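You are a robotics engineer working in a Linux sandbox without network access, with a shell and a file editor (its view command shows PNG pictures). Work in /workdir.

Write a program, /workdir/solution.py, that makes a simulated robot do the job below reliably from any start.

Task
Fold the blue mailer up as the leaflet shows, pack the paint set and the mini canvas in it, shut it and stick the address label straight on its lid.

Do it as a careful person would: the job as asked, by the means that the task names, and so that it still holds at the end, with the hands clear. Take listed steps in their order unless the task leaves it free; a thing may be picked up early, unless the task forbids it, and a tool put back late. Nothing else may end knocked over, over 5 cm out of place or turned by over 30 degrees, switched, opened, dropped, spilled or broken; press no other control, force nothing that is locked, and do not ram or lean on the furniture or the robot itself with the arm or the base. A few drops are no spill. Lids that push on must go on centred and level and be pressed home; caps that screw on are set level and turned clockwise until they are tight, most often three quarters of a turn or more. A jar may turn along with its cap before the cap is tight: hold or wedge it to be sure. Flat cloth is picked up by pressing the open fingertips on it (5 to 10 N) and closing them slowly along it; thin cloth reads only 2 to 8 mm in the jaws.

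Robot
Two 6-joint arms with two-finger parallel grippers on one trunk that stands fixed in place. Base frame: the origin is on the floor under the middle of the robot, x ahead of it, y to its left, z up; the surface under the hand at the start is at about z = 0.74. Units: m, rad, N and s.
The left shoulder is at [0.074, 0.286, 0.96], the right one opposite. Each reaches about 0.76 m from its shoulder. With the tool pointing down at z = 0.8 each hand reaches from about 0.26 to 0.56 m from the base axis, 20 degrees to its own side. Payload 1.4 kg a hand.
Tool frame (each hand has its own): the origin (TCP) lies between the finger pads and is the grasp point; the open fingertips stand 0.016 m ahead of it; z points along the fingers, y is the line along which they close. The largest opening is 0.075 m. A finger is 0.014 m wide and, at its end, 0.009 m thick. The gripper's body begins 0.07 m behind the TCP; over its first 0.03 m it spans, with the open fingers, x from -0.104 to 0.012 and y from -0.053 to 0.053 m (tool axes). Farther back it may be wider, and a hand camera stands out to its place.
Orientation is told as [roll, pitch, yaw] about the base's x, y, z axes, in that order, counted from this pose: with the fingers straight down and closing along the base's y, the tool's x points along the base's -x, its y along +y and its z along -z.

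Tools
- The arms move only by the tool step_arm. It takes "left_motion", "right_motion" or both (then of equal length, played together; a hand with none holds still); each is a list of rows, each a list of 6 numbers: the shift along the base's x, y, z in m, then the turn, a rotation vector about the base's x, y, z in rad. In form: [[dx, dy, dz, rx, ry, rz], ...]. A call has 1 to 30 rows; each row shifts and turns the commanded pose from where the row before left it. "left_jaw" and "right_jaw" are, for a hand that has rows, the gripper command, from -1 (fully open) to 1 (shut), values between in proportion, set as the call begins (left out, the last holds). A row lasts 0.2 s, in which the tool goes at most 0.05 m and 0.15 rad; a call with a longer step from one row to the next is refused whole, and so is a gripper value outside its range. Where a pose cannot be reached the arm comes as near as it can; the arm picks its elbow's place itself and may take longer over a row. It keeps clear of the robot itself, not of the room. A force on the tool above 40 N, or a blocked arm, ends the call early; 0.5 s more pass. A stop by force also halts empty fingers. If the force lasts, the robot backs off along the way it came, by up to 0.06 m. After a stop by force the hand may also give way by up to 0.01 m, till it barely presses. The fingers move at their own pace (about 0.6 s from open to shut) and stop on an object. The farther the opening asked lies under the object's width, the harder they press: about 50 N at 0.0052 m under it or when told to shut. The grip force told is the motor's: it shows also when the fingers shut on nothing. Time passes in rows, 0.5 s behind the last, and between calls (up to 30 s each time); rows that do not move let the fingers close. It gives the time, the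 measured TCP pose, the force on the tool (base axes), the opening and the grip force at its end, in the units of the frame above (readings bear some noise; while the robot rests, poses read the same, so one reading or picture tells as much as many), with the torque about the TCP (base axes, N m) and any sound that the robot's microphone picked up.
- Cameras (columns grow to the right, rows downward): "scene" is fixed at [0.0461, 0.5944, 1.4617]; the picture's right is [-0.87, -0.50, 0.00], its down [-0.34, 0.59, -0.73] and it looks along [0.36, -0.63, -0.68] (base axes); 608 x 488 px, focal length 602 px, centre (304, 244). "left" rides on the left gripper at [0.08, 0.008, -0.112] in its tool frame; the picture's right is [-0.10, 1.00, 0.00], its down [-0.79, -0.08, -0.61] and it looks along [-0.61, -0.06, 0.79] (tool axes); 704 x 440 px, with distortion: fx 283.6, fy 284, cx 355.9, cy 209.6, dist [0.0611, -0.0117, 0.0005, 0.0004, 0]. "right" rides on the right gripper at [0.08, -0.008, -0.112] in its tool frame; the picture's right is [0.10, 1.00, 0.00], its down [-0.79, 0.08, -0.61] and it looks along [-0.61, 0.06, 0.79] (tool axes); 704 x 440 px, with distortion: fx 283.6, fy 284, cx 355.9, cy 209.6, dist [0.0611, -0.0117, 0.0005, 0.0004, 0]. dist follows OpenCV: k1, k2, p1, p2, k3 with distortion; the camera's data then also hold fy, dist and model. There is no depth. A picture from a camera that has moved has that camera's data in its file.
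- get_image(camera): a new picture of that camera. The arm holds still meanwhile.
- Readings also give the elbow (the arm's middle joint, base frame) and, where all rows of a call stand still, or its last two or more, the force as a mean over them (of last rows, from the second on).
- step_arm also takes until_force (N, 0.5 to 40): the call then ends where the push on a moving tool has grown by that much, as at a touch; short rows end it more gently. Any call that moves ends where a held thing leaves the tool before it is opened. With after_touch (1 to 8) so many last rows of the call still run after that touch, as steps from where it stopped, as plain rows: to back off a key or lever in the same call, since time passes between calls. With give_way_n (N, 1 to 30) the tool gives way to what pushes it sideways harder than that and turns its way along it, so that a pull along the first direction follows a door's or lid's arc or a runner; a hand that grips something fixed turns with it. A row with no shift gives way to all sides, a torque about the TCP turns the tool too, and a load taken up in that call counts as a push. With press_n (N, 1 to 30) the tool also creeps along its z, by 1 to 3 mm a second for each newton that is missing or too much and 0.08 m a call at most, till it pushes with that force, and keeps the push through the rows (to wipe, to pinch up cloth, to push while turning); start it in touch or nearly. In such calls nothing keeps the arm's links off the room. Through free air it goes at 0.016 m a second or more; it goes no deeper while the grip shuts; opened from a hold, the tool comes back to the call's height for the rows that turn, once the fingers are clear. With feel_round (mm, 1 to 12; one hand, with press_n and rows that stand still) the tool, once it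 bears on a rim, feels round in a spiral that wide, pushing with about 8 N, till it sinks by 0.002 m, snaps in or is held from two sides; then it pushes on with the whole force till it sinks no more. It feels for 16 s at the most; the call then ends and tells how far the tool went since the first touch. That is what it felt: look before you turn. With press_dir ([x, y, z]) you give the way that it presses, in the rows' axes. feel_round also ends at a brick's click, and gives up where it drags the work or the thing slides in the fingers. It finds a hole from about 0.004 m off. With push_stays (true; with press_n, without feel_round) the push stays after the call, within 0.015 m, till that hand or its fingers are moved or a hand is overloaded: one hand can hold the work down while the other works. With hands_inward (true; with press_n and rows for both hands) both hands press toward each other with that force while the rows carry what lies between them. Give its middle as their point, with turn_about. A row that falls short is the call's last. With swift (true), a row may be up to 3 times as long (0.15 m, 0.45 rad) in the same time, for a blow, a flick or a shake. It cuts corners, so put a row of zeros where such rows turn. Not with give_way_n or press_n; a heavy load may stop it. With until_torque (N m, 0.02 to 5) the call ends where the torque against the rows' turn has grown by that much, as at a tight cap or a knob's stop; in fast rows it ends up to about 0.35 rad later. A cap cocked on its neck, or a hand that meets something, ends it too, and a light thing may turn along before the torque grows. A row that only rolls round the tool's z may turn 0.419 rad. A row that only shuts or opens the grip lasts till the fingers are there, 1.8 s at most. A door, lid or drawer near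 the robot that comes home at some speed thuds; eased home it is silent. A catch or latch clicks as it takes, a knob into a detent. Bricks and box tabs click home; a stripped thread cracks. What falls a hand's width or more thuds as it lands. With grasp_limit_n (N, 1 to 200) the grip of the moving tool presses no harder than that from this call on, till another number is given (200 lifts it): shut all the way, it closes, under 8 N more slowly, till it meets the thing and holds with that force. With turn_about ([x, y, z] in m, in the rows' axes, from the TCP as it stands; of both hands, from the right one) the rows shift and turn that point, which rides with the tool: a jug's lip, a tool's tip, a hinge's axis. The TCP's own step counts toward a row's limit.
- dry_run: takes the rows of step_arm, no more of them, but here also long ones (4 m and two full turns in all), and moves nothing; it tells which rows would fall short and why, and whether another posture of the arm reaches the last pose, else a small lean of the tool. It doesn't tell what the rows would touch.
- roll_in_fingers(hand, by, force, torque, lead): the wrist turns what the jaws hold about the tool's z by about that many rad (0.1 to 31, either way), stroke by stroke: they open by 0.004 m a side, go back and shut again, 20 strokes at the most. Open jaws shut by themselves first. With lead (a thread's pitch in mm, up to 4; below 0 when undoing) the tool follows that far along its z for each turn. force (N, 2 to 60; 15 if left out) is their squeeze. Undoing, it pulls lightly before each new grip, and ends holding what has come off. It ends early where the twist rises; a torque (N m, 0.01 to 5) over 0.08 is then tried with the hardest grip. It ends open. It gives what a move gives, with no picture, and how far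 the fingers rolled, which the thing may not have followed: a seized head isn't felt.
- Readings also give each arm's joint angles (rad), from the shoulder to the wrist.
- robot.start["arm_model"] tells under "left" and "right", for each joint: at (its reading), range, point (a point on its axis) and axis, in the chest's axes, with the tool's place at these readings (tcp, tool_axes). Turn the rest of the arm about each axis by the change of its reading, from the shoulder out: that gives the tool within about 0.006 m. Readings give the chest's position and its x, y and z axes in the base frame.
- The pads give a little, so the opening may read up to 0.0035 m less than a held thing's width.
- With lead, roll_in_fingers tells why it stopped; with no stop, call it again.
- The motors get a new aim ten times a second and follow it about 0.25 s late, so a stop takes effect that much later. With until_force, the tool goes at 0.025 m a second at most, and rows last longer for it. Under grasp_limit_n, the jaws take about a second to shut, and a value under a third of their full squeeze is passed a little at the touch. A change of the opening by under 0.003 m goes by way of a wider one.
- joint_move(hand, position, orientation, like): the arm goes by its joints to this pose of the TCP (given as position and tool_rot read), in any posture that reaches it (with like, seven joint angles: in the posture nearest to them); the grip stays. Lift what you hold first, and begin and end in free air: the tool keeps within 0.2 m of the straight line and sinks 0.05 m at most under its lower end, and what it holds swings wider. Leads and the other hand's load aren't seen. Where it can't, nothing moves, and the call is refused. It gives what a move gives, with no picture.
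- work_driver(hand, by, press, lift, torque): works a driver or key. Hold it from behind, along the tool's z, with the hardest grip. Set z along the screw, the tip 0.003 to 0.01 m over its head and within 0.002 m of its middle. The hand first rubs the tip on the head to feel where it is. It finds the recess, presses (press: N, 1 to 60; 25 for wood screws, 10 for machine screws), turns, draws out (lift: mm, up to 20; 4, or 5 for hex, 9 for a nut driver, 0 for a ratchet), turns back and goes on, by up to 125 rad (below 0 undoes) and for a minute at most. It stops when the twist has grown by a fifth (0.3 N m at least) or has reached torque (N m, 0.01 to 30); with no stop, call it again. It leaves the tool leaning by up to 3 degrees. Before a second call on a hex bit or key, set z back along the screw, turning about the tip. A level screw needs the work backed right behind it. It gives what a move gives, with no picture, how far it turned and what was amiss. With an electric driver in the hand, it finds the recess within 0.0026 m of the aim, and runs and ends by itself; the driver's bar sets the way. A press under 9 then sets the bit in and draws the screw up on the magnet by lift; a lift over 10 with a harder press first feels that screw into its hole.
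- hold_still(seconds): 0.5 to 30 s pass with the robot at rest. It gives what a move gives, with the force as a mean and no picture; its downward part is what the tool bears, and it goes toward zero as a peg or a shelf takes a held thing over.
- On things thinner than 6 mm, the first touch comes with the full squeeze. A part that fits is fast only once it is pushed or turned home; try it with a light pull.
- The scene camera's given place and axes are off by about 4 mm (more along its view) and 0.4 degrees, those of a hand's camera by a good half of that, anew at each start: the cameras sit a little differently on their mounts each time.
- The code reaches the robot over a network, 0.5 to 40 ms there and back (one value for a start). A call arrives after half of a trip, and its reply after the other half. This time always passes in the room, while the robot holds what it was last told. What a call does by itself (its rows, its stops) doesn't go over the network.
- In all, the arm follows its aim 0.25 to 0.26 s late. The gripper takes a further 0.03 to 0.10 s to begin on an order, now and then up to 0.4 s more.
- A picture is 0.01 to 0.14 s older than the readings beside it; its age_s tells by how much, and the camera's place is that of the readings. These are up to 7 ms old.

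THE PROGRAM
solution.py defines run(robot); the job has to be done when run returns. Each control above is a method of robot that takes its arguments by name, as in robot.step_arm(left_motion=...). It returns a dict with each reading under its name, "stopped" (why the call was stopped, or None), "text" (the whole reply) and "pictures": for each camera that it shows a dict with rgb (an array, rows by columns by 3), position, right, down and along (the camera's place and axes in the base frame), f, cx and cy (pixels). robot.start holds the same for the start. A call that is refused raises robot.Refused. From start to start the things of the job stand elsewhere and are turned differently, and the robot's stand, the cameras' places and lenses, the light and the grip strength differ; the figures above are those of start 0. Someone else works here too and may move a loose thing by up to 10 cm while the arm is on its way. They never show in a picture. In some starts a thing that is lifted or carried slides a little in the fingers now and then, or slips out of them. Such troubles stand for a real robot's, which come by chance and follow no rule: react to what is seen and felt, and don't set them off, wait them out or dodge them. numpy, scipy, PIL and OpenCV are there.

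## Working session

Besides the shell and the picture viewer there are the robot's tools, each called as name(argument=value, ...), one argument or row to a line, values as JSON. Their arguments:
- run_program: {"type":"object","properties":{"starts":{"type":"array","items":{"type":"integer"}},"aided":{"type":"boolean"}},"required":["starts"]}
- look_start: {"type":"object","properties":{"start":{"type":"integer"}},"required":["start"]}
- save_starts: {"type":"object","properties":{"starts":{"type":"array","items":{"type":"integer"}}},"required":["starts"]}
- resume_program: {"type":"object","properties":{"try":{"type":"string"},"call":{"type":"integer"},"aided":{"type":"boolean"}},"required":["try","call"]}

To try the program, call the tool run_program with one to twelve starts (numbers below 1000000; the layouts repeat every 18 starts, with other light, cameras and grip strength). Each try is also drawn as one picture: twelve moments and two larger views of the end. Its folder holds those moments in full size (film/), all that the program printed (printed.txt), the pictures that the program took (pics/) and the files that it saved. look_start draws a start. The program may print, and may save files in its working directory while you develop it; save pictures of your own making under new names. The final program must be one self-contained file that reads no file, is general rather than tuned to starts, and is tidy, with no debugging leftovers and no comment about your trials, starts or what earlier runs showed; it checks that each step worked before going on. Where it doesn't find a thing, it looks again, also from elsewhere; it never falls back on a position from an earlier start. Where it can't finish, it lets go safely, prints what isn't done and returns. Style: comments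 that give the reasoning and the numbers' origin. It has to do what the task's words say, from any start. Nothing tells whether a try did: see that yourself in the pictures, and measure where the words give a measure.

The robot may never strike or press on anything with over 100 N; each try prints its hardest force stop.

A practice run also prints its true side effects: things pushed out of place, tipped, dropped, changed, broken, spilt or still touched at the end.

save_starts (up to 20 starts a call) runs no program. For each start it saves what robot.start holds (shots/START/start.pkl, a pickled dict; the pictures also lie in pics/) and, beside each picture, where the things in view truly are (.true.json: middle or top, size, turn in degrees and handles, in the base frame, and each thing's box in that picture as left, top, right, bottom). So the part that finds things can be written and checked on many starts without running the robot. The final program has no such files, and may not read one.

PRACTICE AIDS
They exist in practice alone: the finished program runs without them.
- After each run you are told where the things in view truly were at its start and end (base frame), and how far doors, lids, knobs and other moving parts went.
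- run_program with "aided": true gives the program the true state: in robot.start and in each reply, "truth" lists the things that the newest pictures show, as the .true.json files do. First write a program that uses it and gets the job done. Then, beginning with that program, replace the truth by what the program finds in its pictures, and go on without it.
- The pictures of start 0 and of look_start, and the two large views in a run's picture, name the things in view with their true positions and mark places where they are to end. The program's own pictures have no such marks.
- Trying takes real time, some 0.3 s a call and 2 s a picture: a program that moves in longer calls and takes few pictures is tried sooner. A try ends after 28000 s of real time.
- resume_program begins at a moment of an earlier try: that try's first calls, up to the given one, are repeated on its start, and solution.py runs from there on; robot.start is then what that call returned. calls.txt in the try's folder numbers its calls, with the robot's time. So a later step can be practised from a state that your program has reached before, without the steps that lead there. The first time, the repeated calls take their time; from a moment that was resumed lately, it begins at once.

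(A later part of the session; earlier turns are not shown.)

```bash
cd /workdir; cat src/bench.py; cat x.py; cat e54.py
```

```text
class Bench:
    """The robot with what it knows of the table and the mailer."""

    def __init__(self, rig):
        self.rig, self.arms = rig, list(rig.arms.values())
        self.room, self.mailer = Room.unseen(), Mailer(np.eye(4))
        self.things = *self.goods, self.label = loose_things()

    def survey(self):
        blank, views = calibrate(self)
        self.mailer, self.rig.scene = Mailer(blank), views[0].T
        for thing in self.things:
            if thing.find(views) < 0.35:
                raise Trouble(f"the {thing.name} isn't to be seen")
        self.room = Room.mapped(views, blank, [thing.box() for thing in self.things])
        self.note_things()

    def note_things(self, without=None):
        self.room.set_things([thing.box() for thing in self.things if thing is not without and not thing.packed])

    def other(self, arm):
        return self.rig.right if arm is self.rig.left else self.rig.left

    def clear(self, arm, poses, shape):
        """The clearance of each pose from the room, the robot and the mailer."""
        balls = arm.kin.shape(np.array(poses), shape)
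        other = self.other(arm)
        beside = other.kin.shape(other.aim, hand_shape(other.opening))
        return np.min([self.room.gap(balls), self.mailer.gap(balls), [gap_between(b, beside) for b in balls]], 0)

    def travel(self, arm, target, width=None):
        """To a pose through free air: by the joints, lifted and drawn back as far as it takes."""
        kin, shape = arm.kin, np.vstack([hand_shape(max(arm.opening, width or 0)), arm.load])
        command, end = arm.solve(target)
        if kin.margin(end) < 0:
            raise Trouble(f"the {arm.hand} hand can't reach {np.round(target[:3, 3], 3)}")
        start = kin.posture(arm.command)
        start = arm.q if np.isnan(start).any() else start
        share = np.linspace(0, 1, 21)
        joints = start + share[:, None] * (end - start)
        direct = [kin.forward(q)[0] for q in joints]
        corrections = np.array([between(arm.aim @ inv(direct[0]), target @ inv(command), s) for s in share])
        bulge = np.minimum(1, 5 * np.minimum(share, 1 - share))
        best = (-np.inf, None)
        for up, back, out in DETOURS:
            bent = kin.posture(np.array([shifted(T, b * np.array([-back, arm.side * out, up]))
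                                         for b, T in zip(bulge, direct)]))
            if np.isnan(bent).any():
                continue
            bent = np.clip(bent, np.minimum(joints, kin.range[:, 0] + 0.06), np.maximum(joints, kin.range[:, 1] - 0.06))
            path = np.array([kin.forward(q)[0] for q in bent])
            gaps = self.clear(arm, corrections @ path, shape)
            spare = (gaps - np.minimum(0.02, np.interp(share, [0, 0.2, 0.8, 1], [gaps[0], 0.02, 0.02, gaps[-1]]))).min()
            if spare > best[0] + 0.002 and bent[1:-1, 2].min() > 0.5:
                best = (spare, path)
            if best[0] > -0.002:
                break
        if best[0] < -0.018:
            raise Trouble(f"the {arm.hand} hand finds no free way")
        rows = [arm.correction(kin.posture(T)) @ T for T in thinned(best[1], 0.25)[:-1]]
        self.rig.play({arm: rows + [target]}, None if width is None else {arm: width})
        self.rig.settle(arm)

    def park(self, *arms):
        for arm in arms or self.arms:
            if np.linalg.norm(arm.aim - parked(arm)) > 0.01:
                self.travel(arm, parked(arm))

    def slide(self, arm, way, stations):
        """Takes hold of the mailer and slides it through some stations."""
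        rig, start, width = self.rig, stations[0], way.how[1]
        above, grasp = way.poses
        self.park(self.other(arm))
        self.travel(arm, start @ above, width)
        rig.move({arm: start @ grasp}, speed=0.1)
        if way.presses:
            rig.move({arm: arm.loaded(start @ grasp, -8 * EZ)}, speed=0.05)
            rig.play({arm: [arm.loaded(T, -8 * EZ) for T in thinned([S @ grasp for S in stations], 0.08)]})
            self.mailer = self.mailer.moved(arm.now() @ inv(grasp))
        else:
            rig.grip({arm: 0}, grasp_limit_n=30)
            if 0.001 < arm.opening < 0.013:
                rig.play({arm: thinned([shifted(S @ grasp, 0.006 * EZ) for S in stations] + [stations[-1] @ grasp], 0.12)})
                self.mailer = self.mailer.moved(stations[-1])
            rig.grip({arm: width})
        rig.move({arm: self.mailer.T @ above}, speed=0.15)

    def arrange(self, steps):
        """Slides the mailer, if need be, to where one of some steps can be done; gives that step and its plan."""
        for attempt in range(8):
            choices = [Choice(step, self) for step in steps]
            here, step = max(((c.best(0), c.step) for c in choices), key=lambda o: o[0][0])
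            if here[0] > (GOOD if attempt == 0 else 0.009):
                return step, here[1:]
            routes = Routes(self)
            reached = np.flatnonzero(np.isfinite(routes.cost))
            # A sample of the stations will do; it is densest near by.
            odds = np.random.default_rng(attempt).random(len(reached)) * (routes.cost[reached] + 20)
            reached = reached[np.argsort(np.where(reached == routes.first, 0, odds))[:2500]]
            for choice in choices:
                choice.weigh(routes.stations[reached])
            # A station counts by the steps that it serves well, less the trouble of getting there.
            worth = lambda value: np.where(value > TIGHT, np.minimum(value / (1.5 * GOOD), 1) ** 2, 0)
            total = lambda worths: worths.max(0) + 0.25 * worths.sum(0)
            hope = total(np.array([worth(c.value) for c in choices])) - routes.cost[reached] / 300
            best = (-np.inf, None, None)
            for k in np.argsort(-hope)[:400]:
                if hope[k] < best[0] + 0.03:
                    break
                values = np.array([c.best(k)[0] for c in choices])
                score = total(worth(values)) - routes.cost[reached[k]] / 300
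                if values.max() > TIGHT and score > best[0]:
                    best = (score, reached[k], values)
            if best[1] is None:
                if self.make_room(0.25):
                    continue
                raise Trouble("there is no room to " + steps[0].name)
            if best[1] == routes.first:
                return step, here[1:]
            debug('station', routes.stations[best[1]][:2, 3], round(math.degrees(yaw_of(routes.stations[best[1]]))), best[2] * 1000, routes.cost[best[1]])
            (arm, way), stations, _ = routes.first_stroke(best[1])
            try:
                self.slide(arm, way, stations)
            except Trouble as trouble:
                debug('!!', trouble)
                self.withdraw(arm)
            self.look(arm)
        raise Trouble("the mailer can't be brought into place to " + steps[0].name)

    def do(self, steps):
        """Does some steps in the order that their places suggest, each until the mailer shows that it has worked."""
        tries = dict.fromkeys(steps, 0)
        while steps := [step for step in steps if not step.done(self.mailer, tries[step])]:
            step = max(steps, key=tries.get)
            if tries[step] >= 5:
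                raise Trouble("it didn't work to " + step.name)
            step, (arm, way, holder, *holds) = self.arrange(steps)
            debug('--', step.name, arm.hand, way.how, *[hold.how for hold in holds])
            tries[step] += 1
            step.failures += ((arm, way.how, self.mailer.T),)
            try:
                if not holds:
                    self.park(holder)
                step.run(self, arm, way, holder, *holds)
            except Trouble as trouble:
                debug('!!', trouble)
                self.withdraw(arm, holder)
                self.look(arm)

    def grasps_on(self, thing):
        """For each arm and tilt of the hand with which a thing can be picked up: the clearance and the grasp."""
        self.note_things(without=thing)
        found = {}
        # The jaws square a thing up that lies a little askew between them.
        for arm, tilt, flip, skew in itertools.product(self.arms, (0, -12, 12, -24, 24, -36, 36), (1, -1), (0, -0.25, 0.25)):
            G = thing.T @ pose(axes=rot(skew * EZ)) @ thing.grasp(flip, tilt)
            way = Way([shifted(G, 0.075 * EZ), G], hand_shape(2 * thing.half[1] + 0.02), None)
            gap = min(way.clearance(arm, np.eye(4)[None], self.room, True)[0],
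                      self.mailer.gap(placed(way.poses, upper(way.shape, 0.006))).min() + 0.004)
            gap = min(gap, 0.01) if skew else gap
            if gap > found.get((arm, tilt), (TIGHT,))[0]:
                found[arm, tilt] = (gap, G)
        self.note_things()
        return found

    def confirm(self, thing, arm):
        """Looks at a thing from close by before it is touched; gives the small change of its pose."""
        before = thing.T
        self.find_again(thing, arm)
        change = inv(before) @ thing.T
        change = change @ pose(axes=rot(np.pi * (change[0, 0] < 0) * EZ))
        if np.linalg.norm(change[:3, 3]) > 0.015 or abs(yaw_of(change)) > 0.15:
            raise Trouble(f"the {thing.name} has been moved")
        return before @ change @ inv(before)

    def carry(self, thing, arm, flip, tilt, goal, lift):
        """Picks a thing up and sets it down at goal, coming down from lift above it."""
        rig, width = self.rig, 2 * thing.half[1]
        _, G = self.grasps_on(thing).get((arm, tilt), (0, None))
        if G is None:
            raise Trouble(f"the {thing.name} can't be got at")
        self.travel(arm, shifted(G, 0.075 * EZ), min(0.075, width + 0.024))
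        G = self.confirm(thing, arm) @ G
        rig.move({arm: [shifted(G, 0.04 * EZ), G]}, speed=0.1)
        rig.play({arm: [arm.aim] * 5}, {arm: 0}, grasp_limit_n=30)
        held = lambda: abs(arm.opening - width + 0.001) < 0.004
        try:
            if held():
                rig.move({arm: shifted(G, 0.075 * EZ)}, speed=0.12)
            if held():
                arm.load = placed(inv(G) @ thing.T, np.pad(np.vstack([thing.outline, thing.outline / 2]), ((0, 0), (0, 2))))
                self.note_things(without=thing)
                G = goal @ thing.grasp(flip, tilt)
                self.travel(arm, shifted(G, lift * EZ))
            if held():
                rig.move({arm: [shifted(G, 0.015 * EZ)]}, speed=0.1)
                rig.move({arm: G}, speed=0.04)
            if not held():
                raise Trouble(f"the {thing.name} isn't in the hand")
            rig.grip({arm: width + 0.008})
            rig.move({arm: shifted(G, lift * EZ)}, speed=0.12)
            thing.T = goal
        finally:
            arm.load = arm.load[:0]
            self.find_again(thing, arm)

    def move_aside(self, thing):
        """Carries a thing that is in the way to the edge of where the hands reach."""
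        thing.moved_aside = True
        for _ in range(3):
            grasps = self.grasps_on(thing)
            self.note_things(without=thing)
            places = np.array([on_table(x, y, yaw) for x, y, yaw in itertools.product(
                np.arange(0.22, 0.56, 0.02), np.arange(-0.6, 0.6, 0.02), np.radians(np.arange(0, 180, 30)))])
            rim = np.pad(np.vstack([thing.outline * 1.3, thing.outline * [0, 1.8]]), ((0, 0), (0, 2)))
            spots = placed(places, rim)
            free = np.minimum(self.room.gap(spots, "card"), self.mailer.gap(spots) - 0.03)
            places = places[self.room.bears(spots) & (free > 0.02)]
            # The mailer is worked on midway between the shoulders.
            far = np.minimum(np.abs(places[:, 1, 3] + 0.05), 0.42) - 0.1 * np.linalg.norm(places[:, :2, 3] - thing.T[:2, 3], axis=1)
            best = (-np.inf,)
            for ((arm, tilt), (gap, _)), flip in itertools.product(grasps.items(), (1, -1)):
                G = thing.grasp(flip, tilt)
                gaps = Way([shifted(G, 0.075 * EZ), G], OPEN_HAND, None).clearance(arm, places, self.room, True)
                worth = np.where(gaps > GOOD, far + 5 * min(gap, GOOD) + np.minimum(gaps, 0.03) - 5e-4 * abs(tilt), -np.inf)
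                if len(worth) and worth.max() > best[0]:
                    best = (worth.max(), arm, flip, tilt, places[worth.argmax()])
            self.note_things()
            if len(best) == 1:
                return
            debug('aside', thing.name, thing.T[:2, 3], best[1].hand, best[2:4], best[4][:2, 3])
            try:
                self.park(self.other(best[1]))
                return self.carry(thing, *best[1:], 0.075)
            except Trouble as trouble:
                debug('!!', trouble)
                self.withdraw(best[1])

    def make_room(self, within):
        """Moves the thing aside that is nearest to the mailer, if any is within some distance."""
        gaps = {thing: self.mailer.gap(placed(thing.T, np.pad(along_outline(thing.outline, 0.01), ((0, 0), (0, 1)))))
                for thing in self.goods if not thing.moved_aside and not thing.packed}
        near = [thing for thing in sorted(gaps, key=gaps.get) if gaps[thing] < within]
        for thing in near[:1]:
            self.move_aside(thing)
        return bool(near)

    def withdraw(self, *arms):
        """Lets go and draws the hands back out the way their fingers point, as far as they can."""
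        for arm in arms:
            arm.retreat = None
        for arm in arms:
            with contextlib.suppress(Trouble):
                if arm.aim[2, 3] < TABLE + 0.2:
                    self.rig.move({arm: arm.now()}, speed=0.1)
        for arm in sorted(arms, key=lambda arm: arm.opening > 0.001):
            if arm.aim[2, 3] < TABLE + 0.2:
                with contextlib.suppress(Trouble):
                    if 0.001 < arm.opening < 0.03:
                        self.rig.grip({arm: 0.03})
                        self.rig.move({arm: arm.now()}, speed=0.1)
                options = [shifted(arm.aim, length * unit(up * EZ - arm.aim[:3, 2]))
                           for length in (0.11, 0.08, 0.05, 0.02) for up in (0, 0.4, 1, 10)]
                with contextlib.suppress(Trouble, StopIteration):
                    self.rig.move({arm: next(T for T in options if arm.room(T) > 0.002)}, speed=0.1)

    def press(self, arm, hold, force, first=True):
        """Holds the mailer down with shut fingertips; if this comes first, the other hand makes way."""
        above, T = self.mailer.T @ hold.poses
        other = self.other(arm)
        beside = other.kin.shape(other.aim, OPEN_HAND)
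        if first and min(gap_between(arm.kin.shape(P, SHUT_HAND), beside) for P in (above, T)) < 0.04:
            self.park(other)
        self.travel(arm, above, 0)
        self.rig.move({arm: shifted(T, -0.012 * T[:3, 2])}, speed=0.15)
        self.rig.move({arm: [shifted(T, -0.003 * EZ), arm.loaded(T, -force * EZ)]}, speed=0.06, again=1)
        arm.retreat = [T, above]

    def let_go(self, arm):
        way, arm.retreat = arm.retreat, None
        self.rig.move({arm: way}, speed=0.15)


# Ways round: how far up, back to the robot and out to the arm's own side; the shortest first.
DETOURS = sorted(itertools.product((0, 0.03, 0.06, 0.1, 0.15), (0, 0.04, 0.08, -0.04), (0, 0.06, 0.12)),
                 key=np.linalg.norm)


def thinned(poses, speed):
    """Rows at a steady speed along closely spaced poses."""
    length = np.cumsum([0] + [rows_between(A, B, speed) + 1e-6 for A, B in zip(poses, poses[1:])])
    places = np.interp(np.linspace(0, length[-1], math.ceil(length[-1]) + 1)[1:], length, np.arange(len(poses)))
    return [between(poses[min(int(s), len(poses) - 2)], poses[min(int(s), len(poses) - 2) + 1],
                    s - min(int(s), len(poses) - 2)) for s in places]

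def short(n):
    w=n[12:].split(); s={'left':-1,'right':1}.get(w[0])
    k=' '.join(w[1:] if s else w); k={'front wall':'front','back wall':'back','tuck flap':'tuck','lid wing':'wing','outer wall':'outer','wall top':'top','inner wall':'inner'}.get(k,k)
    return (k,s) if s else k
def debug(*a): print(*[round(v,3) if isinstance(v,float) else v for v in a])
def peek(b,arm=None,both=False):
    r=b.rig.robot; n0=r.n; r.cams=[]
    for c in ([arm.hand] if arm else [])+['scene']:
        cam=b.rig.look(c); r.cams.append((r.n,c,cam.T,np.packbits(cam.hidden)))
        if arm and r.truth['blue mailer']['n']==r.n and not both: break
    for v in r.truth.values():
        if v['n']>n0: v['n']=r.n
    return r.truth['blue mailer']
def sounds(b):
    r=b.rig.robot; k=getattr(r,'heard',0) if 'heard' in r.__dict__ else 0; r.heard=len(r.log)
    return ' '.join(l for _,_,x in r.log[k:] for l in x.get('text','').splitlines() if 'sound' in l.lower() or 'click' in l.lower())
def debug_look(b,arm,*a):
    m=peek(b,arm); M=b.mailer.T
    debug('  ',*a,(tip_of(inv(M)@arm.now())*1000).round(1),(arm.force@M[:3,:3]).round(0),round(arm.opening*1000,1),round(arm.squeeze),b.rig.robot.angles(),m['centre'][:2],m['yaw'],m['tilt'] or '',b.rig.reply.get('stopped') or '',sounds(b))
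LOOKS=[]
def true_look(b,arm=None):
    m=peek(b,arm,True); r=b.rig.robot; yaw=np.radians(m['yaw']); B=b.mailer.T; before=b.mailer
    if np.cos(yaw)*B[0,0]+np.sin(yaw)*B[1,0]<0: yaw+=np.pi
    b.mailer=Mailer(b.G@on_table(*m['centre'][:2],yaw),b.mailer.angles|{short(n):t['now'] for n,t in r.truth.items() if 'now' in t and t['n']==r.n})
    import sys
    LOOKS.append(dict(cams=r.cams,before=(before.T,before.angles),after=(b.mailer.T,b.mailer.angles),tilt=m['tilt'],by=sys._getframe(1).f_code.co_qualname,seen=[short(n) for n,t in r.truth.items() if 'now' in t and t['n']==r.n],G=b.G))
    debug('   look',r.angles(),m['centre'][:2],m['yaw'],m['tilt'] or '','' if m['n']==r.n else 'OLD',sounds(b))
Bench.look=true_look
def look_round(b):
    r=b.rig.robot; n0=r.n
    for a in b.arms:
        b.park(b.other(a))
        for T in (pose([0.27,a.side*0.12,0.97],DOWN),pose([0.27,a.side*0.08,0.96],attitude(a,30,15))):
            b.travel(a,T); b.rig.look(a.hand)
    b.park(); b.rig.look('scene')
    for v in r.truth.values():
        if v['n']>n0: v['n']=r.n
    b.mailer=b.mailer.folded({short(n):t['now'] for n,t in r.truth.items() if 'now' in t and t['n']==r.n})
    print('unseen',set(PANELS)-{short(n) for n,t in r.truth.items() if 'now' in t and t['n']==r.n})
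def fresh(robot):
    b=Bench(Rig(robot)); b.survey(); LOOKS.append(dict(scene=b.rig.scene,things=[t.T for t in b.things])); m=robot.truth['blue mailer']; blank=b.mailer.T
    B=on_table(*m['centre'][:2],np.radians(m['yaw'])); B=B if B[:3,0]@blank[:3,0]>0 else B@pose(axes=rot(np.pi*EZ)); b.G=blank@inv(B)
    return b
def begin(robot,around=False):
    rig,ex=restore(robot); b=Bench(rig); b.mailer=Mailer(ex['B'],ex.get('angles')); b.G=ex['G']; b.room=Room(ex['heights'].astype(float),ex['table'])
    for t,T in zip(b.things,ex['things']): t.T=T
    for t,p in zip(b.things,ex.get('packed',[0]*3)): t.packed=p
    b.note_things()
    for a in b.arms: a.read(robot.start)
    b.look()
    if around: look_round(b); print({k:round(v) for k,v in b.mailer.angles.items()})
    return b
def keep(b,name):
    mark(b.rig,name,B=b.mailer.T,G=b.G,angles=b.mailer.angles,heights=b.room.heights.astype(np.float16),table=b.room.table,things=[t.T for t in b.things],packed=[t.packed for t in b.things]); print('  t',round(b.rig.reply['t']),'cpu',round(time.process_time()))
def creases():
    return [Crease('front',59.2,(-30,30),162,90,12),Crease('tuck',52.3,(-25,25))]+[Crease(('top',s),64.7,(-22,22)) for s in (1,-1)]+[Crease(('wing',s),51,(163.7,),159) for s in (1,-1)]
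def true_find(b,thing,arm):
    peek(b,arm); r=b.rig.robot; t=[v for n,v in r.truth.items() if n.endswith(thing.name) and 'centre' in v][0]
    T=b.G@on_table(*t['centre'][:2],np.radians(t['yaw'])); p=apply(inv(b.mailer.T),T[:3,3])
    if thing is b.label: T=max((T@pose(axes=rot(k*np.pi/2*EZ)) for k in range(4)),key=lambda P:P[:3,0]@thing.T[:3,0])
    elif t['size'][0]<t['size'][1]: T=T@pose(axes=rot(np.pi/2*EZ))
    debug('   was',(inv(thing.T)@T)[:2,3]*1000,np.degrees(yaw_of(inv(thing.T)@T)))
    thing.packed=bool(abs(p[0])<0.06 and abs(p[1])<0.04); thing.T=T; b.note_things()
    debug('   find',thing.name,t['centre'],t['yaw'],t['tilt'],t['n']==r.n,'packed'*thing.packed,p*1000)
Bench.find_again=true_find
def watch(b,arm,point,prefer,dist=0.13):
    opts=[]
    for az,el,roll in itertools.product(range(0,360,20),(15,30,45,60),range(0,360,45)):
        z=rot(math.radians(az)*EZ)@rot(math.radians(el)*EY)@EX
        T=tool(point-dist*z,z,rot(math.radians(roll)*z)@cross(EZ,z)); opts.append((-(z@unit(prefer))-0.1*T[2,0],len(opts),T))
    for _,_,T in sorted(opts):
        if arm.room(T)>0.012 and arm.kin.shape(T,OPEN_HAND)[:,2].min()>0.78 and b.clear(arm,[T],OPEN_HAND)[0]>0.03:
            try: b.travel(arm,T,0.075); return True
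            except Trouble as e: print(e)
def label_note(b,arm,*a):
    r=b.rig.robot
    for c in ('left','right'): b.rig.look(c)
    t=r.truth.get('address label'); M=b.mailer.T; p=apply(inv(M)@b.G,t['centre'])*1000
    debug('  ',*a,tip_of(inv(M)@arm.now())*1000,arm.force.round(),round(arm.opening*1000,1),p.round(),round((t['yaw']-np.degrees(yaw_of(inv(b.G)@M)))%180,1),t['tilt'],t['foot_top_z'],r.n-t['n'],r.angles(),sounds(b))
def start_no():
    import os; return int(os.getcwd().split('start')[-1])
def ang(b,*names): return [b.rig.robot.truth.get('blue mailer '+n,{}).get('now') for n in names]
def debug_side(b,arm,side,*a):
    s='right ' if side>0 else 'left '; M=inv(b.mailer.T); o=b.other(arm)
    debug('  ',*a,ang(b,s+'outer wall',s+'wall top',s+'inner wall'),round(arm.opening*1000,1),round(arm.squeeze),round(arm.force[2]),(tip_of(M@o.now())*1000).round() if o.retreat else '',round(o.force[2]),sounds(b))
def debug_lid(b,arm,*a):
    M=b.mailer.T; m=b.rig.robot.truth['blue mailer']; T=inv(M)@arm.now(); y=T[:3,1]*np.sign(T[1,1])
    debug('  ',*a,ang(b,'back wall','lid','tuck flap','left lid wing','right lid wing','front wall'),((tip_of(T)+y*arm.opening/2)*1000).round()[1:],(arm.force@M[:3,:3]).round(),round(arm.opening*1000),round(arm.squeeze),(apply(inv(M)@b.G,m['centre'])*1000).round()[:2],m['tilt'] or '',sounds(b))
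def finish(b):
    b.do([BendTuck()]); keep(b,'g')
    try: b.do([Pack(b,b.goods[0],0)]); b.do([Pack(b,b.goods[1],0.018)])
    except Trouble as e: print('!!',e)
    keep(b,'h'); labels=[StickLabel(b,0),StickLabel(b,180)]
    b.do([Shut(labels)]); keep(b,'i')
    b.do(labels); b.do([SmoothLabel()]); b.park(); keep(b,'j'); b.look()
def main(robot):
    b=fresh(robot); keep(b,'a')
    while b.make_room(0.03): pass
    b.do(creases()); keep(b,'b')
    b.do([Ear('front',s) for s in (1,-1)])
    b.do([BackWall()]); keep(b,'c')
    b.do([Ear('back',s) for s in (1,-1)]); keep(b,'d')
    b.do([RollOver(s) for s in (1,-1)]); keep(b,'f')
    finish(b)
```

```bash
cd /workdir; cat src/fold.py | sed -n 1,300p
```

```text
def straddle(crease, inner, lean, width, flip):
    """The hand with its jaws across a crease: the inner pad's tip at (outward, up), leaning inward by lean degrees."""
    R = rot(-math.radians(lean) * EY)
    return crease @ tool(np.array([inner[0], 0, inner[1]]) + R[:, 0] * width / 2, -R[:, 2], flip * R[:, 0])


def standing(crease, at, lean, width, flip, above=0.0):
    """The same with the inner finger standing on the card; as it leans it rolls onto its tip's far corner."""
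    turn, thick = math.radians(lean), 0.0076
    inner = (at - thick * (1 - math.cos(turn)), CARD / 2 + above + thick * max(0, math.sin(turn)))
    return straddle(crease, inner, lean, width, flip)


APPROACH = np.array([pose([0, 0, -d]) for d in (0.008, 0.02, 0.04, 0.06)])
SLANTS = [(0, 0)] + list(itertools.product(range(0, 360, 30), (12, 24, 35)))


def floor_holds(m, states, spots, slants=SLANTS, facings=range(0, 360, 45), graze=0.0):
    """Ways to hold the mailer down with shut fingertips, clear of the panels in all these states."""
    keys = list(itertools.product(spots, slants, facings))
    return clear_holds(m, states, keys, [m.touching(*spot, m.leaning(*slant, facing), 1) for spot, slant, facing in keys], 0.1, graze)


def wall_holds(m, states, side, places, slants, facings=range(0, 360, 45)):
    """The same on top of a locked side wall."""
    keys = list(itertools.product(places, slants, facings))
    return clear_holds(m, states, keys, [standing_on(m.at("floor", side * 85, v, HEIGHT), m.leaning(*slant, facing))
                                         for v, slant, facing in keys], 0.04)


def rim_holds(m, states, places):
    """The same on the outer edge of either side wall, clear of the lid as it comes down between them."""
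    keys = [((side, v), (90 - side * (90 + turn), lean), facing) for side, v, turn, lean, facing
            in itertools.product((1, -1), places, (-35, 0, 35), (15, 28), range(0, 360, 45))]
    return clear_holds(m, states, keys, [with_tip(m.at("floor", side * 89, v, HEIGHT), m.leaning(*slant, facing))
                                         for (side, v), slant, facing in keys], 0.05, 0.002)


def standing_on(point, axes):
    """The tool pose with the lowest part of the shut fingertips on a point."""
    corners = (FINGER_EDGES[:4] - TIP * EZ) @ axes.T
    weights = np.exp(-corners[:, 2] / 0.001)
    return with_tip(point - np.r_[weights @ corners[:, :2] / weights.sum(), corners[:, 2].min()], axes)


def clear_holds(m, states, keys, poses, approach, graze=0.0):
    poses = np.array(poses)
    above = poses @ pose([0, 0, -approach])
    gap = np.min([state.gap(placed(poses, upper(SHUT_HAND, 0.012))) + graze for state in states]
                 + [m.gap(placed(poses @ pose([0, 0, -d]), SHUT_HAND)) for d in np.linspace(0.3, 1, 3) * approach], 0)
    return [Way([A, T], SHUT_HAND, key, key[1][1] * 1e-4 + max(0, 0.009 - g), presses=True)
            for A, T, key, g in zip(above, poses, keys, gap) if g > 0.005]


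class Crease(Step):
    """Folds a flap of the flat blank with one hand.

    One finger holds the card down at the crease, the other takes the flap's cut edge by friction, and the hand
    rocks. Each stroke leaves the flap steeper, until the edge slides up the pad and the jaws shut on the flap.
    """
    ROCK = 42   # less gains too little a stroke against the card's spring-back

    def __init__(self, flap, length, places, goal=None, upright=85, dwell=10, enough=57):
        self.flap, self.length, self.places, self.goal, self.enough = flap, length / 1000, places, goal, enough
        self.upright, self.dwell = upright, dwell
        self.name = f"crease the {flap if isinstance(flap, str) else flap[0]} flap"
        self.end = ("inner", flap[1]) if flap[0] == "top" else flap

    def done(self, m, tries):
        return m.slope(self.end) > (self.upright - 4 * max(0, tries - 1) if self.goal else self.enough)

    def states(self, m):
        return [m, m.folded({self.flap: 90})]

    def ways(self, m):
        ways = []
        for along, flip in itertools.product(self.places, (1, -1)):
            C = m.crease(self.flap, along)
            poses = [standing(C, -0.01, 0, 0.075, flip, 0.075), standing(C, -0.004, 0, 0.075, flip),
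                     standing(C, -0.004, self.ROCK, 0.075, flip), standing(C, -0.004, self.ROCK, 0, flip),
                     standing(C, -0.004, 0, 0, flip)]
            if self.goal:
                poses += [standing(C, -0.048, 47, 0.05, flip), standing(C, -self.length, 0, 0.075, flip)]
            balls = [placed(T, upper(OPEN_HAND if k < 3 else SHUT_HAND, 0.03)) for k, T in enumerate(poses)]
            gap = m.gap(np.vstack(balls), [self.flap, self.end])
            if gap > 0:
                ways.append(Way(poses, OPEN_HAND, (along, flip), max(0, 0.008 - gap)))
        self.support = [1000 * apply(m.crease(self.flap, along), [out, 0, 0])[:2]
                        for along in self.places for out in (-0.015, 0.02)]
        return ways

    def run(self, bench, arm, way, *_):
        station, idle = bench.mailer.T, 0
        # On the flat card the outer finger must reach down to the table, 3 mm under the inner one.
        dip = -3.5
        bench.travel(arm, station @ way.poses[0], 0.075)
        while (rest := bench.mailer.slope(self.end)) <= self.enough:
            before = bench.mailer.crease(self.flap, way.how[0])
            self.stroke(bench, arm, *way.how, dip if rest < 8 else 0)
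            bench.look(arm)
            if bench.mailer.slope(self.end) < rest + 3:
                idle += 1
                # If the card has slid, the inner finger didn't hold it; if not, the outer one passed over its edge.
                dip += 2.5 if (inv(before) @ bench.mailer.crease(self.flap, way.how[0]))[0, 3] < -0.005 else -2
            if idle > 2 or np.linalg.norm((bench.mailer.T - station)[:3, 3]) > 0.035:
                raise Trouble("a flap doesn't stay up")
        if self.end != self.flap:
            # A crease softens as it is bent, so the first pinch may go almost wholly into the strip's other crease.
            self.stroke(bench, arm, *way.how, 0)
            bench.look(arm)
        for _ in range(3 if self.goal else 0):
            self.fold_over(bench, arm, *way.how)
            bench.look(arm)
            if self.done(bench.mailer, 0) or np.linalg.norm((bench.mailer.T - station)[:3, 3]) > 0.035:
                break
        if not self.goal:
            bench.rig.move({arm: shifted(arm.aim, 0.075 * EZ)}, speed=0.15)

    def stroke(self, bench, arm, along, flip, lean):
        rig, rest = bench.rig, bench.mailer.slope(self.end)
        C = Mailer(bench.mailer.T).crease(self.flap, along)

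        def aim(lean, width, force=0, above=0.0, at=-0.004, rise=0.0):
            T = standing(C, at, lean, width, flip, above) @ pose([0, 0, -rise])
            return arm.loaded(T, -force * EZ, apply(C, [at - 0.004, 0, CARD / 2]) if lean >= 0 else None)

        def rise(width):
            """A stiff flap's edge may stick on the pad as the jaws close, so the hand rises with it."""
            height = math.sqrt(max(0, self.length ** 2 - width ** 2)) - self.length * math.sin(math.radians(rest))
            return max(0, height) if steep and self.end == self.flap else 0

        def rock(width, force, rise=0.0):
            rig.move({arm: [aim(lean, width - 0.00012 * lean * (width > 0.01), force, rise=rise)
                            for lean in np.linspace(0, self.ROCK, 6)]}, speed=0.06, again=1)

        # Under 33 degrees, the friction angle of pad and card, the edge can't slide up the pad.
        steep = rest > 34
        width = self.length * math.cos(math.radians(rest)) + 0.004
        wide = min(0.075, width + 0.012)
        at = -0.004 - (wide - width) / 2
        rig.move({arm: aim(lean, wide, 0, 0.008, at)}, speed=0.15, jaws={arm: wide})
        rig.settle(arm)
        rig.move({arm: [aim(lean, wide, 0, -0.002, at), aim(lean, wide, 14, 0, at)]}, speed=0.08)
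        for _ in range(6):
            ask, before = min(width, arm.opening) - 0.012, arm.opening
            middle = (width + ask) / 2 if steep else width
            rig.play({arm: [aim(lean, middle, 14 if steep else 16, rise=rise(middle))] * 2}, {arm: ask},
                     again=2, grasp_limit_n=16 if steep else 11)
            width = min(width + 0.004, arm.opening)
            if width < 0.7 * self.length or (arm.opening > before - 0.003 and arm.squeeze > 7):
                break
        if width < 0.7 * self.length and rest > 15:
            for width in np.linspace(width, 0, 4)[1:]:
                rig.play({arm: [aim(0, max(width, CARD), 10, at=-0.004 if width else -0.002, rise=rise(width))] * 2},
                         {arm: width}, again=2, grasp_limit_n=25 if self.end == self.flap else 35)
            high = max(0, rise(0) - 0.004)
            rock(CARD, 10 if high else 14, high)
            rig.move({arm: [aim(20, CARD, 8, rise=high), aim(0, CARD, 2, rise=high)]}, speed=0.1)
            rig.play({arm: [aim(0, 0.075, 0, high + above, -0.0375) for above in (0.002, 0.008, 0.008)]}, {arm: 0.075})
        elif width < 0.7 * self.length:
            rig.move({arm: [aim(0, width, 0, 0.008)] * 3}, jaws={arm: 0.075})
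        else:
            rock(width, 19)
            rig.play({arm: [aim(self.ROCK, (arm.opening + 0.075) / 2, 10)] + [aim(self.ROCK, 0.075, 5)] * 2},
                     {arm: 0.075})
            rig.move({arm: [aim(self.ROCK, 0.075, 0, 0.004), aim(self.ROCK / 2, 0.075, 0, 0.006),
                            aim(0, 0.075, 0, 0.008)]}, speed=0.1)

    def fold_over(self, bench, arm, along, flip):
        """The inner finger holds the card down farther in, and the outer one pushes the flap over toward it."""
        rig, C = bench.rig, bench.mailer.crease(self.flap, along)
        rest = math.radians(bench.mailer.angles[self.flap])
        # The steeper the flap stands already, the farther in the jaws reach, and the longer their lever may be.
        at = -min(self.length + 0.003, 0.07 - self.length * math.cos(rest))
        hinge, lever = np.array([at - 0.0076, CARD / 2]), 0.7 * self.length + 0.75 * max(0, -at - 0.05)
        span = np.ptp(PANELS[self.flap][3] @ np.abs(PANELS[self.flap][2][1::-1]))

        def push(angle):
            """The outer fingertip on the flap; the inner one keeps pressing with 11 N besides."""
            turn = math.radians(angle)
            normal = np.array([-math.sin(turn), math.cos(turn)])
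            chord = lever * np.array([math.cos(turn), math.sin(turn)]) - CARD / 2 * normal - hinge
            width = np.linalg.norm(chord) - 0.0076
            T = standing(C, at, math.degrees(math.atan2(chord[1], chord[0])), width, flip)
            down = max(0, -normal[1]) * crease_moment(span, angle) / lever
            force = max(17, 11 + down)
            x, z = hinge + chord * down / force
            rig.move({arm: arm.loaded(T, -force * EZ, apply(C, [x, 0, z]))}, speed=0.08, jaws={arm: width},
                     again=2, grasp_limit_n=40)

        above = standing(C, at, 0, 0.075, flip, 0.075)
        if arm.aim[2, 3] > above[2, 3] - 0.02:
            rig.move({arm: above}, speed=0.1, jaws={arm: 0.075})
        rig.move({arm: [standing(C, at, 0, 0.075, flip, 0.008), standing(C, at, 0, 0.075, flip, -0.002),
                        arm.loaded(standing(C, at, 0, 0.075, flip), -14 * EZ)]}, speed=0.08, jaws={arm: 0.075})
        for angle in np.arange(self.goal, 90, -12)[::-1]:
            push(angle)
        rig.wait(self.dwell if at < -self.length + 0.004 else 4)
        for angle in (self.goal - 20, 120, 100):
            push(angle)
        rig.move({arm: standing(C, at, 5, 0.075, flip, 0.005)}, speed=0.1, jaws={arm: 0.075})
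        rig.move({arm: above}, speed=0.15)


class BackWall(Step):
    """Lifts the lid by its flap, takes hold of the lid itself and pushes the back wall over with it."""
    name = "fold the back wall"
    support = [(0, 0), (0, 49), (0, -30)]
    LIFT = [(0, 90), (20, 68), (40, 46), (60, 24), (80, 0)]                # back wall, tuck flap
    PUSH = np.array([(38, 6), (55, -7), (70, -22), (92, -44), (120, -75), (138, -98), (150, -96), (180, -100)])   # back wall, lid
    PINCH, GRIP = 215, 182   # mm on the blank
    FREE, GOAL = 134, 169   # from the first on, pressing straight down will do, and the other hand makes way

    def done(self, m, tries):
        return m.angles["back"] > 62

    def pushed(self, m, angle):
        return m.folded({"back": angle, "lid": np.interp(angle, *self.PUSH.T), "tuck": 0})

    def states(self, m):
        return [m.folded({"back": b, "lid": 0, "tuck": t}) for b, t in self.LIFT] + [
            self.pushed(m, 110), self.pushed(m, self.FREE + 6), m.folded({"back": 76, "lid": -48, "tuck": 15})]

    def duties(self, m):
        # Only a slot is left between the two walls, so the fingers stand with their thin way across it.
        slants = [(math.degrees(math.atan2(v, u)), math.hypot(u, v)) for u in (-20, -10, 0, 10, 20) for v in (0, -4)]
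        spots = [("floor", u, v) for u in (-45, -25, 0, 25, 45) for v in (-13, -18)]
        m = m.folded({"front": min(m.angles["front"], 91)})   # it yields to their taper
        return [floor_holds(m, self.states(m), spots, slants, (0, 180), 0.003)]

    def ways(self, m):
        ways = []
        for u, flip, tilt in itertools.product((-25, 25), (1, -1), (0, -20, 20)):
            first = m.grasping("tuck", u, self.PINCH, flip, tilt)
            lift = [m.folded({"back": b, "lid": 0, "tuck": t}).grasping("tuck", u, self.PINCH, flip, tilt) for b, t in self.LIFT]
            push = [self.on_lid(m, b, u, flip, tilt) for b in (38, 110, 140, self.GOAL)]
            last = self.released(m, u, flip, tilt)
            poses = [shifted(first, -0.06 * first[:3, 2]), first] + lift + push + [shifted(last, -0.09 * last[:3, 2])]
            if self.pushed(m, 110).gap(placed(push[1], AJAR_HAND), ["lid", "tuck"]) > 0.004:
                ways.append(Way(poses, AJAR_HAND, (u, flip, tilt), abs(tilt) * 1e-4, shared=[slice(-2)]))
        return ways

    def released(self, m, u, flip, tilt):
        return m.folded({"back": 93, "lid": -50}).grasping("lid", u, self.GRIP, flip, tilt)

    def on_lid(self, m, angle, u, flip, tilt):
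        return self.pushed(m, angle).grasping("lid", u, self.GRIP, flip, tilt)

    def run(self, bench, arm, way, holder, hold):
        rig, m = bench.rig, bench.mailer
        u, *how = way.how
        wall, depth = 0.0592, self.GRIP / 1000 - 0.1082

        def on_flap(back, tuck):
            return m.folded({"back": back, "lid": 0, "tuck": tuck}).grasping("tuck", u, self.PINCH, *how)

        def tips():
            return apply(inv(m.crease("back")), tip_of(arm.now()))[[0, 2]]

        def wall_angle():
            bend = math.acos(np.clip((tips() @ tips() - wall ** 2 - depth ** 2) / (2 * wall * depth), -1, 1))
            return math.degrees(math.atan2(*tips()[::-1]) + math.atan2(depth * math.sin(bend), wall + depth * math.cos(bend)))

        def sunk(angle):
            """The wall's angle by the fingertips' height alone; the lid gives by 6 degrees between the pads."""
            slope = math.radians(self.pushed(m, angle).slope("lid") - 6)
            return 180 - math.degrees(math.asin(np.clip((tips()[1] - depth * math.sin(slope)) / wall, 0, 1)))

        def aim(angle, straight_down=False):
            """With the load that the two creases put on the hand, and a push that keeps the floor from tipping."""
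            now = self.pushed(m, angle)
            twist = crease_moment(0.157, -now.angles["lid"])
            normal = now.way("back", 0, 0, 1)
            push = 0.65 * (crease_moment(0.17, angle) + twist) / wall
            push = push * EZ / normal[2] if straight_down else push * normal - 4 * now.way("back", 0, 1, 0)
            return arm.loaded(self.on_lid(m, angle, u, *how), push, now.at("lid", u, 108.2), 0.7 * twist * now.way("lid", -1, 0, 0))

        bench.press(holder, hold, 21)
        bench.travel(arm, m.T @ way.poses[0], 0.032)
        rig.move({arm: m.T @ way.poses[1]}, speed=0.05)
        rig.grip({arm: 0}, grasp_limit_n=200)
        rig.move({arm: [on_flap(*key) for key in self.LIFT]}, speed=0.1)
        # The grip is changed where wall and lid stay by themselves, or a fingertip would catch in the flap's crease.
        rig.move({arm: [on_flap(60, 8), on_flap(38, 18)]}, speed=0.1)
        rig.grip({arm: 0.04})
        rig.move({arm: self.on_lid(m, 38, u, *how)}, speed=0.06)
        rig.grip({arm: 0})
        angle = 122
        rig.move({arm: [aim(a) for a in (55, 70, 85, 100, 112, angle)]}, speed=0.06)
        for _ in range(4):
            if wall_angle() < self.FREE - 2:
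                angle = min(angle + 0.9 * (self.FREE - wall_angle()), 145)
                rig.move({arm: [aim(angle)] * 2}, speed=0.06)
        rig.move({arm: aim(self.FREE + 2, straight_down=True)}, speed=0.06)
        bench.let_go(holder)
        bench.mailer = self.pushed(m, self.FREE + 4)
        bench.park(holder)
        angle = self.GOAL - 6
```

```bash
cd /workdir; cat src/fold.py | sed -n 300,549p
```

```text
        angle = self.GOAL - 6
        rig.move({arm: [aim(a, straight_down=True) for a in np.linspace(self.FREE + 8, angle, 3)]}, speed=0.06)
        for _ in range(4):
            if sunk(angle) < self.GOAL - 2 and arm.force[2] < 28:
                angle = min(angle + self.GOAL - sunk(angle), angle + 8, 180)
                rig.move({arm: [aim(angle, straight_down=True)] * 2}, speed=0.06)
        rig.wait(12)
        debug_look(bench, arm, "back", angle, wall_angle(), sunk(angle))
        rig.move({arm: [self.on_lid(m, angle, u, *how) for angle in (150, 130, 110)] + [self.released(m, u, *how)]}, speed=0.08)
        rig.grip({arm: 0.02})
        rig.move({arm: shifted(arm.aim, -0.09 * arm.aim[:3, 2])}, speed=0.15)
        bench.mailer = m.folded({"back": 90, "lid": -55, "tuck": 30})
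        bench.look(arm)


def side_holds(m, states, side, firm=False):
    """Holds at the far end from the side that is being worked on. Only those on the floor keep it from tipping."""
    far = lambda turn: 90 + side * (90 + turn)
    slants = [(0, 0)] + [(far(turn), lean) for turn in (-50, 0, 50) for lean in (14, 26)]
    if m.angles["outer", -side] < 8 and not firm:
        return floor_holds(m, states, [(("outer", -side), -side * 118, 0)], slants)
    if m.locked(-side) and not firm:
        return wall_holds(m, states, -side, (-15, 15), slants)
    return floor_holds(m, states, [("floor", -side * u, v) for u in (28, 43) for v in (-20, -5, 15)],
                       [(far(turn), lean) for turn in (-20, 0, 20, 40) for lean in (18, 27)],
                       [far(turn) for turn in range(-60, 61, 20)])


class Ear(Step):
    """Pinches an ear from above and turns it round its upright crease, so that its wall bears no load."""
    OUT, UP, GOAL, LET_GO = 35, 31, 146, 106   # mm from the ear's crease and from its wall's; degrees

    def __init__(self, wall, side):
        self.wall, self.ear, self.side, self.name = wall, (wall + " ear", side), side, f"turn a {wall} ear in"
        self.upward, self.opposite = (EY, "front ear") if wall == "back" else (-EY, "back ear")

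    def done(self, m, tries):
        return m.angles[self.ear] > 62

    def pinching(self, m, angle, flip, tilt):
        # An ear that is turned in would strike the floor if its wall leaned inward.
        F = m.folded({self.ear: angle, self.wall: np.interp(angle, (0, 40), (m.angles[self.wall], 90.5))}).frame(self.ear)
        tip = apply(F, (self.side * (85 + self.OUT) * EX + (49 + self.UP) * self.upward + 1.5 * EZ) / 1000)
        lean = math.radians(tilt)
        return tool(tip, -F[:3, :3] @ (math.cos(lean) * self.upward + math.sin(lean) * self.side * EX), flip * F[:3, 2])

    def duties(self, m):
        return [side_holds(m, [m], self.side)]

    def ways(self, m):
        ways, rest = [], m.angles[self.ear]
        for ahead, flip, tilt in itertools.product((0, 20, 40), (1, -1), (0, -7, -14, 8, 18)):
            # The open jaws may start ahead of the ear, which saves the wrist some of its turn.
            first, width = rest + ahead, 0.022 + 0.07 * math.tan(math.radians(ahead))
            poses = np.array([self.pinching(m, angle, flip, tilt) for angle in np.linspace(first, self.GOAL, 17)])
            last = self.pinching(m, self.LET_GO, flip, tilt)
            gap = min(m.gap(placed(poses[0] @ np.r_[[np.eye(4)], APPROACH], hand_shape(min(width, 0.075))), [self.ear]).min(),
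                      m.gap(placed(poses, SHUT_HAND), [self.ear, (self.opposite, self.side)]).min() + 0.004)
            if gap > 0.003 and width < 0.085:
                poses = [poses[0] @ pose([0, 0, -0.05]), *poses[::4], last @ pose([0, 0, -0.05])]
                ways.append(Way(poses, AJAR_HAND, (first, width, flip, tilt),
                                max(0, 0.008 - gap) + 1e-4 * abs(tilt) + 5e-5 * ahead))
        return ways

    def run(self, bench, arm, way, holder, hold):
        rig, m = bench.rig, bench.mailer
        first, width, *how = way.how
        bench.press(holder, hold, 14)
        bench.travel(arm, m.T @ way.poses[0], width)
        rig.move({arm: m.T @ way.poses[1]}, speed=0.1)
        rig.grip({arm: 0}, grasp_limit_n=200)
        if not 0.001 < arm.opening < 0.006:
            raise Trouble("the jaws missed the ear")
        twist = crease_moment(0.054, self.GOAL) * m.crease(self.ear)[:3, 1]
        rig.move({arm: [self.pinching(m, angle, *how) for angle in np.linspace(first, self.GOAL - 15, 6)]
                  + [arm.loaded(self.pinching(m, self.GOAL, *how), np.zeros(3), torque=-twist)]}, speed=0.08)
        rig.wait(8)
        rig.move({arm: [self.pinching(m, angle, *how) for angle in np.linspace(self.GOAL, self.LET_GO, 4)]}, speed=0.08)
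        rig.grip({arm: 0.014})
        rig.move({arm: m.T @ way.poses[-1]}, speed=0.15)
        bench.let_go(holder)
        bench.look(arm)


def with_side(m, side, outer, slope):
    """The mailer with an outer wall at one angle and the inner wall at another slope."""
    # The two creases beside the narrow strip on top share the bend.
    top = (slope - outer) / 2
    return m.folded({("outer", side): outer, ("top", side): top, ("inner", side): slope - outer - top})


class RollOver(Step):
    """The jaws lift an outer wall by its inner one; then one finger tips that over, and the jaws shut on both."""
    name = "roll a side wall over"
    LIFT = [(20, 84), (40, 93), (59, 102)]   # outer wall, slope of the inner wall
    # The same, with the wrist's lean outward and how far down the inner wall its finger is.
    CLOSE = [(45, 152, 45, 40), (62, 155, 45, 40), (80, 165, 40, 40), (90, 185, 38, 36), (90, 205, 38, 26), (90, 230, 38, 17)]
    HOME = [(90, 234, 18, 22), (90, 242, 4, 30), (90, 252, 0, 38), (90, 270, 0, 39), (90, 270, 0, 43)]

    def __init__(self, side):
        self.side, self.outer, self.inner, self.clicks = side, ("outer", side), ("inner", side), 0

    def done(self, m, tries):
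        # Tabs that have missed their slots can stand on the floor and look just the same.
        return m.locked(self.side) and (self.clicks > 0 or tries > 2)

    def raised(self, m):
        return m if m.angles[self.outer] > 18 else m.folded({self.outer: 28})

    def states(self, m):
        return [m, m.folded({self.outer: 86}), with_side(m, self.side, 90, 180)]

    def duties(self, m):
        return [] if m.locked(self.side) else [side_holds(m, self.states(m), self.side, firm=self.raised(m) is not m)]

    def axes(self, m, flip, tilt, lean):
        """Out from the wall, up along the fingers, and the tool's axes."""
        out, _, up = (m.crease(self.outer)[:3, :3] @ rot(math.radians(lean) * EY)).T
        return out, up, tool(0 * EZ, -rot(math.radians(tilt) * out) @ up, flip * out)[:3, :3]

    def lifting(self, m, v, flip, tilt):
        """With the inner wall pinched: where it stands, on its way up, and where it will stay."""
        rest = (m.angles[self.outer], m.slope(self.inner))
        return [with_tip(with_side(m, self.side, outer, slope).at(self.inner, self.side * 186, v),
                         self.axes(m, flip, tilt, 90 - slope)[2])
                for outer, slope in [rest] + self.LIFT + [(30, 28 + rest[1] - rest[0])]]

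    def jaws(self, m, v, flip, tilt, outer, slope, lean, reach, width=None):
        """The hand's pose and opening with one finger so far down the inner wall and the other at the outer wall."""
        s, (out, up, axes) = self.side, self.axes(m, flip, tilt, lean)
        m = with_side(m, s, outer, slope)
        face = m.way(self.inner, 0, 0, -1)
        tip = m.at(self.inner, s * (154.1 + reach), v, 0) + 0.0076 * max(0, out @ face) * face
        if width is None:
            wall = np.array([m.at(self.outer, s * u, v, 0) - tip for u in np.linspace(100, 148.8, 25)])
            width = (wall @ out)[wall @ up >= min(0, (wall @ up).max())].max()
        return with_tip(tip + out * width / 2, axes), width

    def stroke(self, m, *how):
        """From clear of the walls as they stand to where the inner one hangs over the ears."""
        outer, slope = m.angles[self.outer], m.slope(self.inner)
        lean = np.interp(slope, (170, 215), (45, 38))
        keys = [(outer, slope - 22, lean, 36)] + [(outer + 4, s, lean, 40) for s in (135, 150) if s > slope]
        width = min(0.075, self.jaws(m, *how, *keys[-1])[1] + 0.009)
        keys = [(*key, width) for key in keys] + [key for key in self.CLOSE[:-1] if key[0] > outer + 8 and key[1] > slope]
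        return [self.jaws(m, *how, *key) for key in keys + self.CLOSE[-1:]]

    def ways(self, m):
        ways = []
        own = [(part, self.side) for part in ("outer", "top", "inner", "front ear", "back ear")]
        for how in itertools.product((-26, -16, -8, 8, 16, 26), (1, -1), (0, -7, 7, -16, 16, -25, 25)):
            stroke = [self.jaws(m, *how, *key) for key in self.CLOSE[-1:] + self.HOME[1::3]]
            if not m.locked(self.side):
                stroke = self.stroke(self.raised(m), *how) + stroke[1:]
            poses = [T for T, _ in stroke]
            gap = min(m.gap(placed(T, hand_shape(width)), own) for T, width in stroke)
            if self.raised(m) is not m:
                poses = self.lifting(m, *how)[::3] + poses
            if gap > 0.003:
                poses = [poses[0] @ pose([0, 0, -0.045])] + poses + [poses[-1] @ pose([0, 0, -0.062])]
                ways.append(Way(poses, hand_shape(0.045), how, max(0, 0.008 - gap) + 1e-4 * abs(how[2]),
                                shared=[slice(-3)]))
        return ways

    def run(self, bench, arm, way, holder, hold=None):
        rig, m, clicks = bench.rig, bench.mailer, bench.rig.clicks
        if hold:
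            bench.press(holder, hold, 20)
            if self.raised(m) is not m:
                self.lift(bench, arm, way)
            self.roll(bench, arm, way.how, holder)
        else:
            bench.travel(arm, m.T @ way.poses[-1], 0.03)
        try:
            self.lock(bench, arm, way)
        except Trouble as trouble:
            debug('!!', trouble)
        self.clicks += rig.clicks - clicks
        self.release(bench, arm, way, self.clicks > 0)

    def lift(self, bench, arm, way):
        rig = bench.rig
        first, *lift, last = self.lifting(bench.mailer, *way.how)
        bench.travel(arm, bench.mailer.T @ way.poses[0], 0.032)
        rig.move({arm: first}, speed=0.1)
        rig.grip({arm: 0}, grasp_limit_n=200)
        rig.move({arm: lift}, speed=0.06)
        rig.wait(4)
        if arm.opening < 0.001:
            raise Trouble("the jaws lost the side wall")
        rig.move({arm: last}, speed=0.08)
        rig.grip({arm: 0.026})
        rig.move({arm: last @ pose([0, 0, -0.045])}, speed=0.12)
        bench.mailer = self.raised(bench.mailer)
        bench.look(arm)
        if self.raised(bench.mailer) is not bench.mailer:
            raise Trouble("a side wall doesn't stay up")

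    def roll(self, bench, arm, how, holder):
        rig, m = bench.rig, bench.mailer
        stroke = self.stroke(m, *how)
        bench.travel(arm, stroke[0][0] @ pose([0, 0, -0.02]), stroke[0][1])
        for T, width in stroke:
            rig.move({arm: T}, speed=0.08, jaws={arm: width}, grasp_limit_n=50)
        debug_side(bench, arm, self.side, 'rolled')
        self.bear_down(bench, arm, how)
        bench.let_go(holder)
        bench.mailer = with_side(m, self.side, 90, 230)
        bench.park(holder)

    def bear_down(self, bench, arm, how):
        """The slanted pad presses on the inner wall's upper edge, which bends the outer crease of the two alone.

        Left to itself that crease stops at 70 degrees with the tabs barely in; set further, it pushes them home.
        """
        T, width = self.jaws(bench.mailer, *how, *self.CLOSE[-1])
        bench.rig.move({arm: arm.loaded(shifted(T, -0.004 * EZ), -11 * EZ)}, speed=0.04, jaws={arm: width}, again=1)
        debug_side(bench, arm, self.side, 'borne')
        bench.rig.wait(8)
        bench.rig.move({arm: T}, speed=0.06)

    def lock(self, bench, arm, way):
        """The jaws hold both walls flat together, the tabs over their slots, and slide down them."""
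        rig, clicks, m = bench.rig, bench.rig.clicks, bench.mailer
        *swing, (clamp, _), (home, _) = (self.jaws(m, *way.how, *key) for key in self.HOME)
        for T, width in swing[2 * m.locked(self.side):]:
            rig.move({arm: T}, speed=0.05, jaws={arm: width}, again=1, grasp_limit_n=50)
        debug_side(bench, arm, self.side, 'swung')
        # Two walls and the ears between them are 9 mm thick. It takes a hard squeeze to scrape the tabs over the
        # floor to their slots, but only under a light one can the inner wall slide down.
        for squeeze, ease in ((0.005, 0.0086), (0.012, 0.0084), (0.0045, 0.009), (0.012, 0.008), (0.004, 0.008), (0.012, 0.0087)):
            rig.play({arm: [clamp] * 4}, {arm: squeeze}, again=1, grasp_limit_n=50)
            debug_side(bench, arm, self.side, 'clamp', squeeze * 1000)
            rig.play({arm: [clamp] * 3}, {arm: ease}, again=1)
            debug_side(bench, arm, self.side, 'ease', ease * 1000)
            if rig.clicks == clicks:
                rig.move({arm: arm.loaded(home, -7 * EZ)}, speed=0.025, again=1)
                debug_side(bench, arm, self.side, 'drag')
            if rig.clicks > clicks or self.clicks:
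                break
            rig.move({arm: home}, speed=0.05, jaws={arm: 0.012})

    def release(self, bench, arm, way, locked):
        # Walls that have not locked spring apart and outward, and would cling to the fingers.
        rig, m = bench.rig, bench.mailer
        aside = (not locked) * 0.01 * m.way("floor", self.side, 0, 0)
        rig.play({arm: [shifted(arm.now(), aside)] * 3}, {arm: 0.03 if locked else 0.075}, again=2)
        rig.move({arm: shifted(m.T @ way.poses[-1], aside)}, speed=0.1, again=1)
        bench.mailer = with_side(m, self.side, 90, 270)
        bench.look(arm)
```

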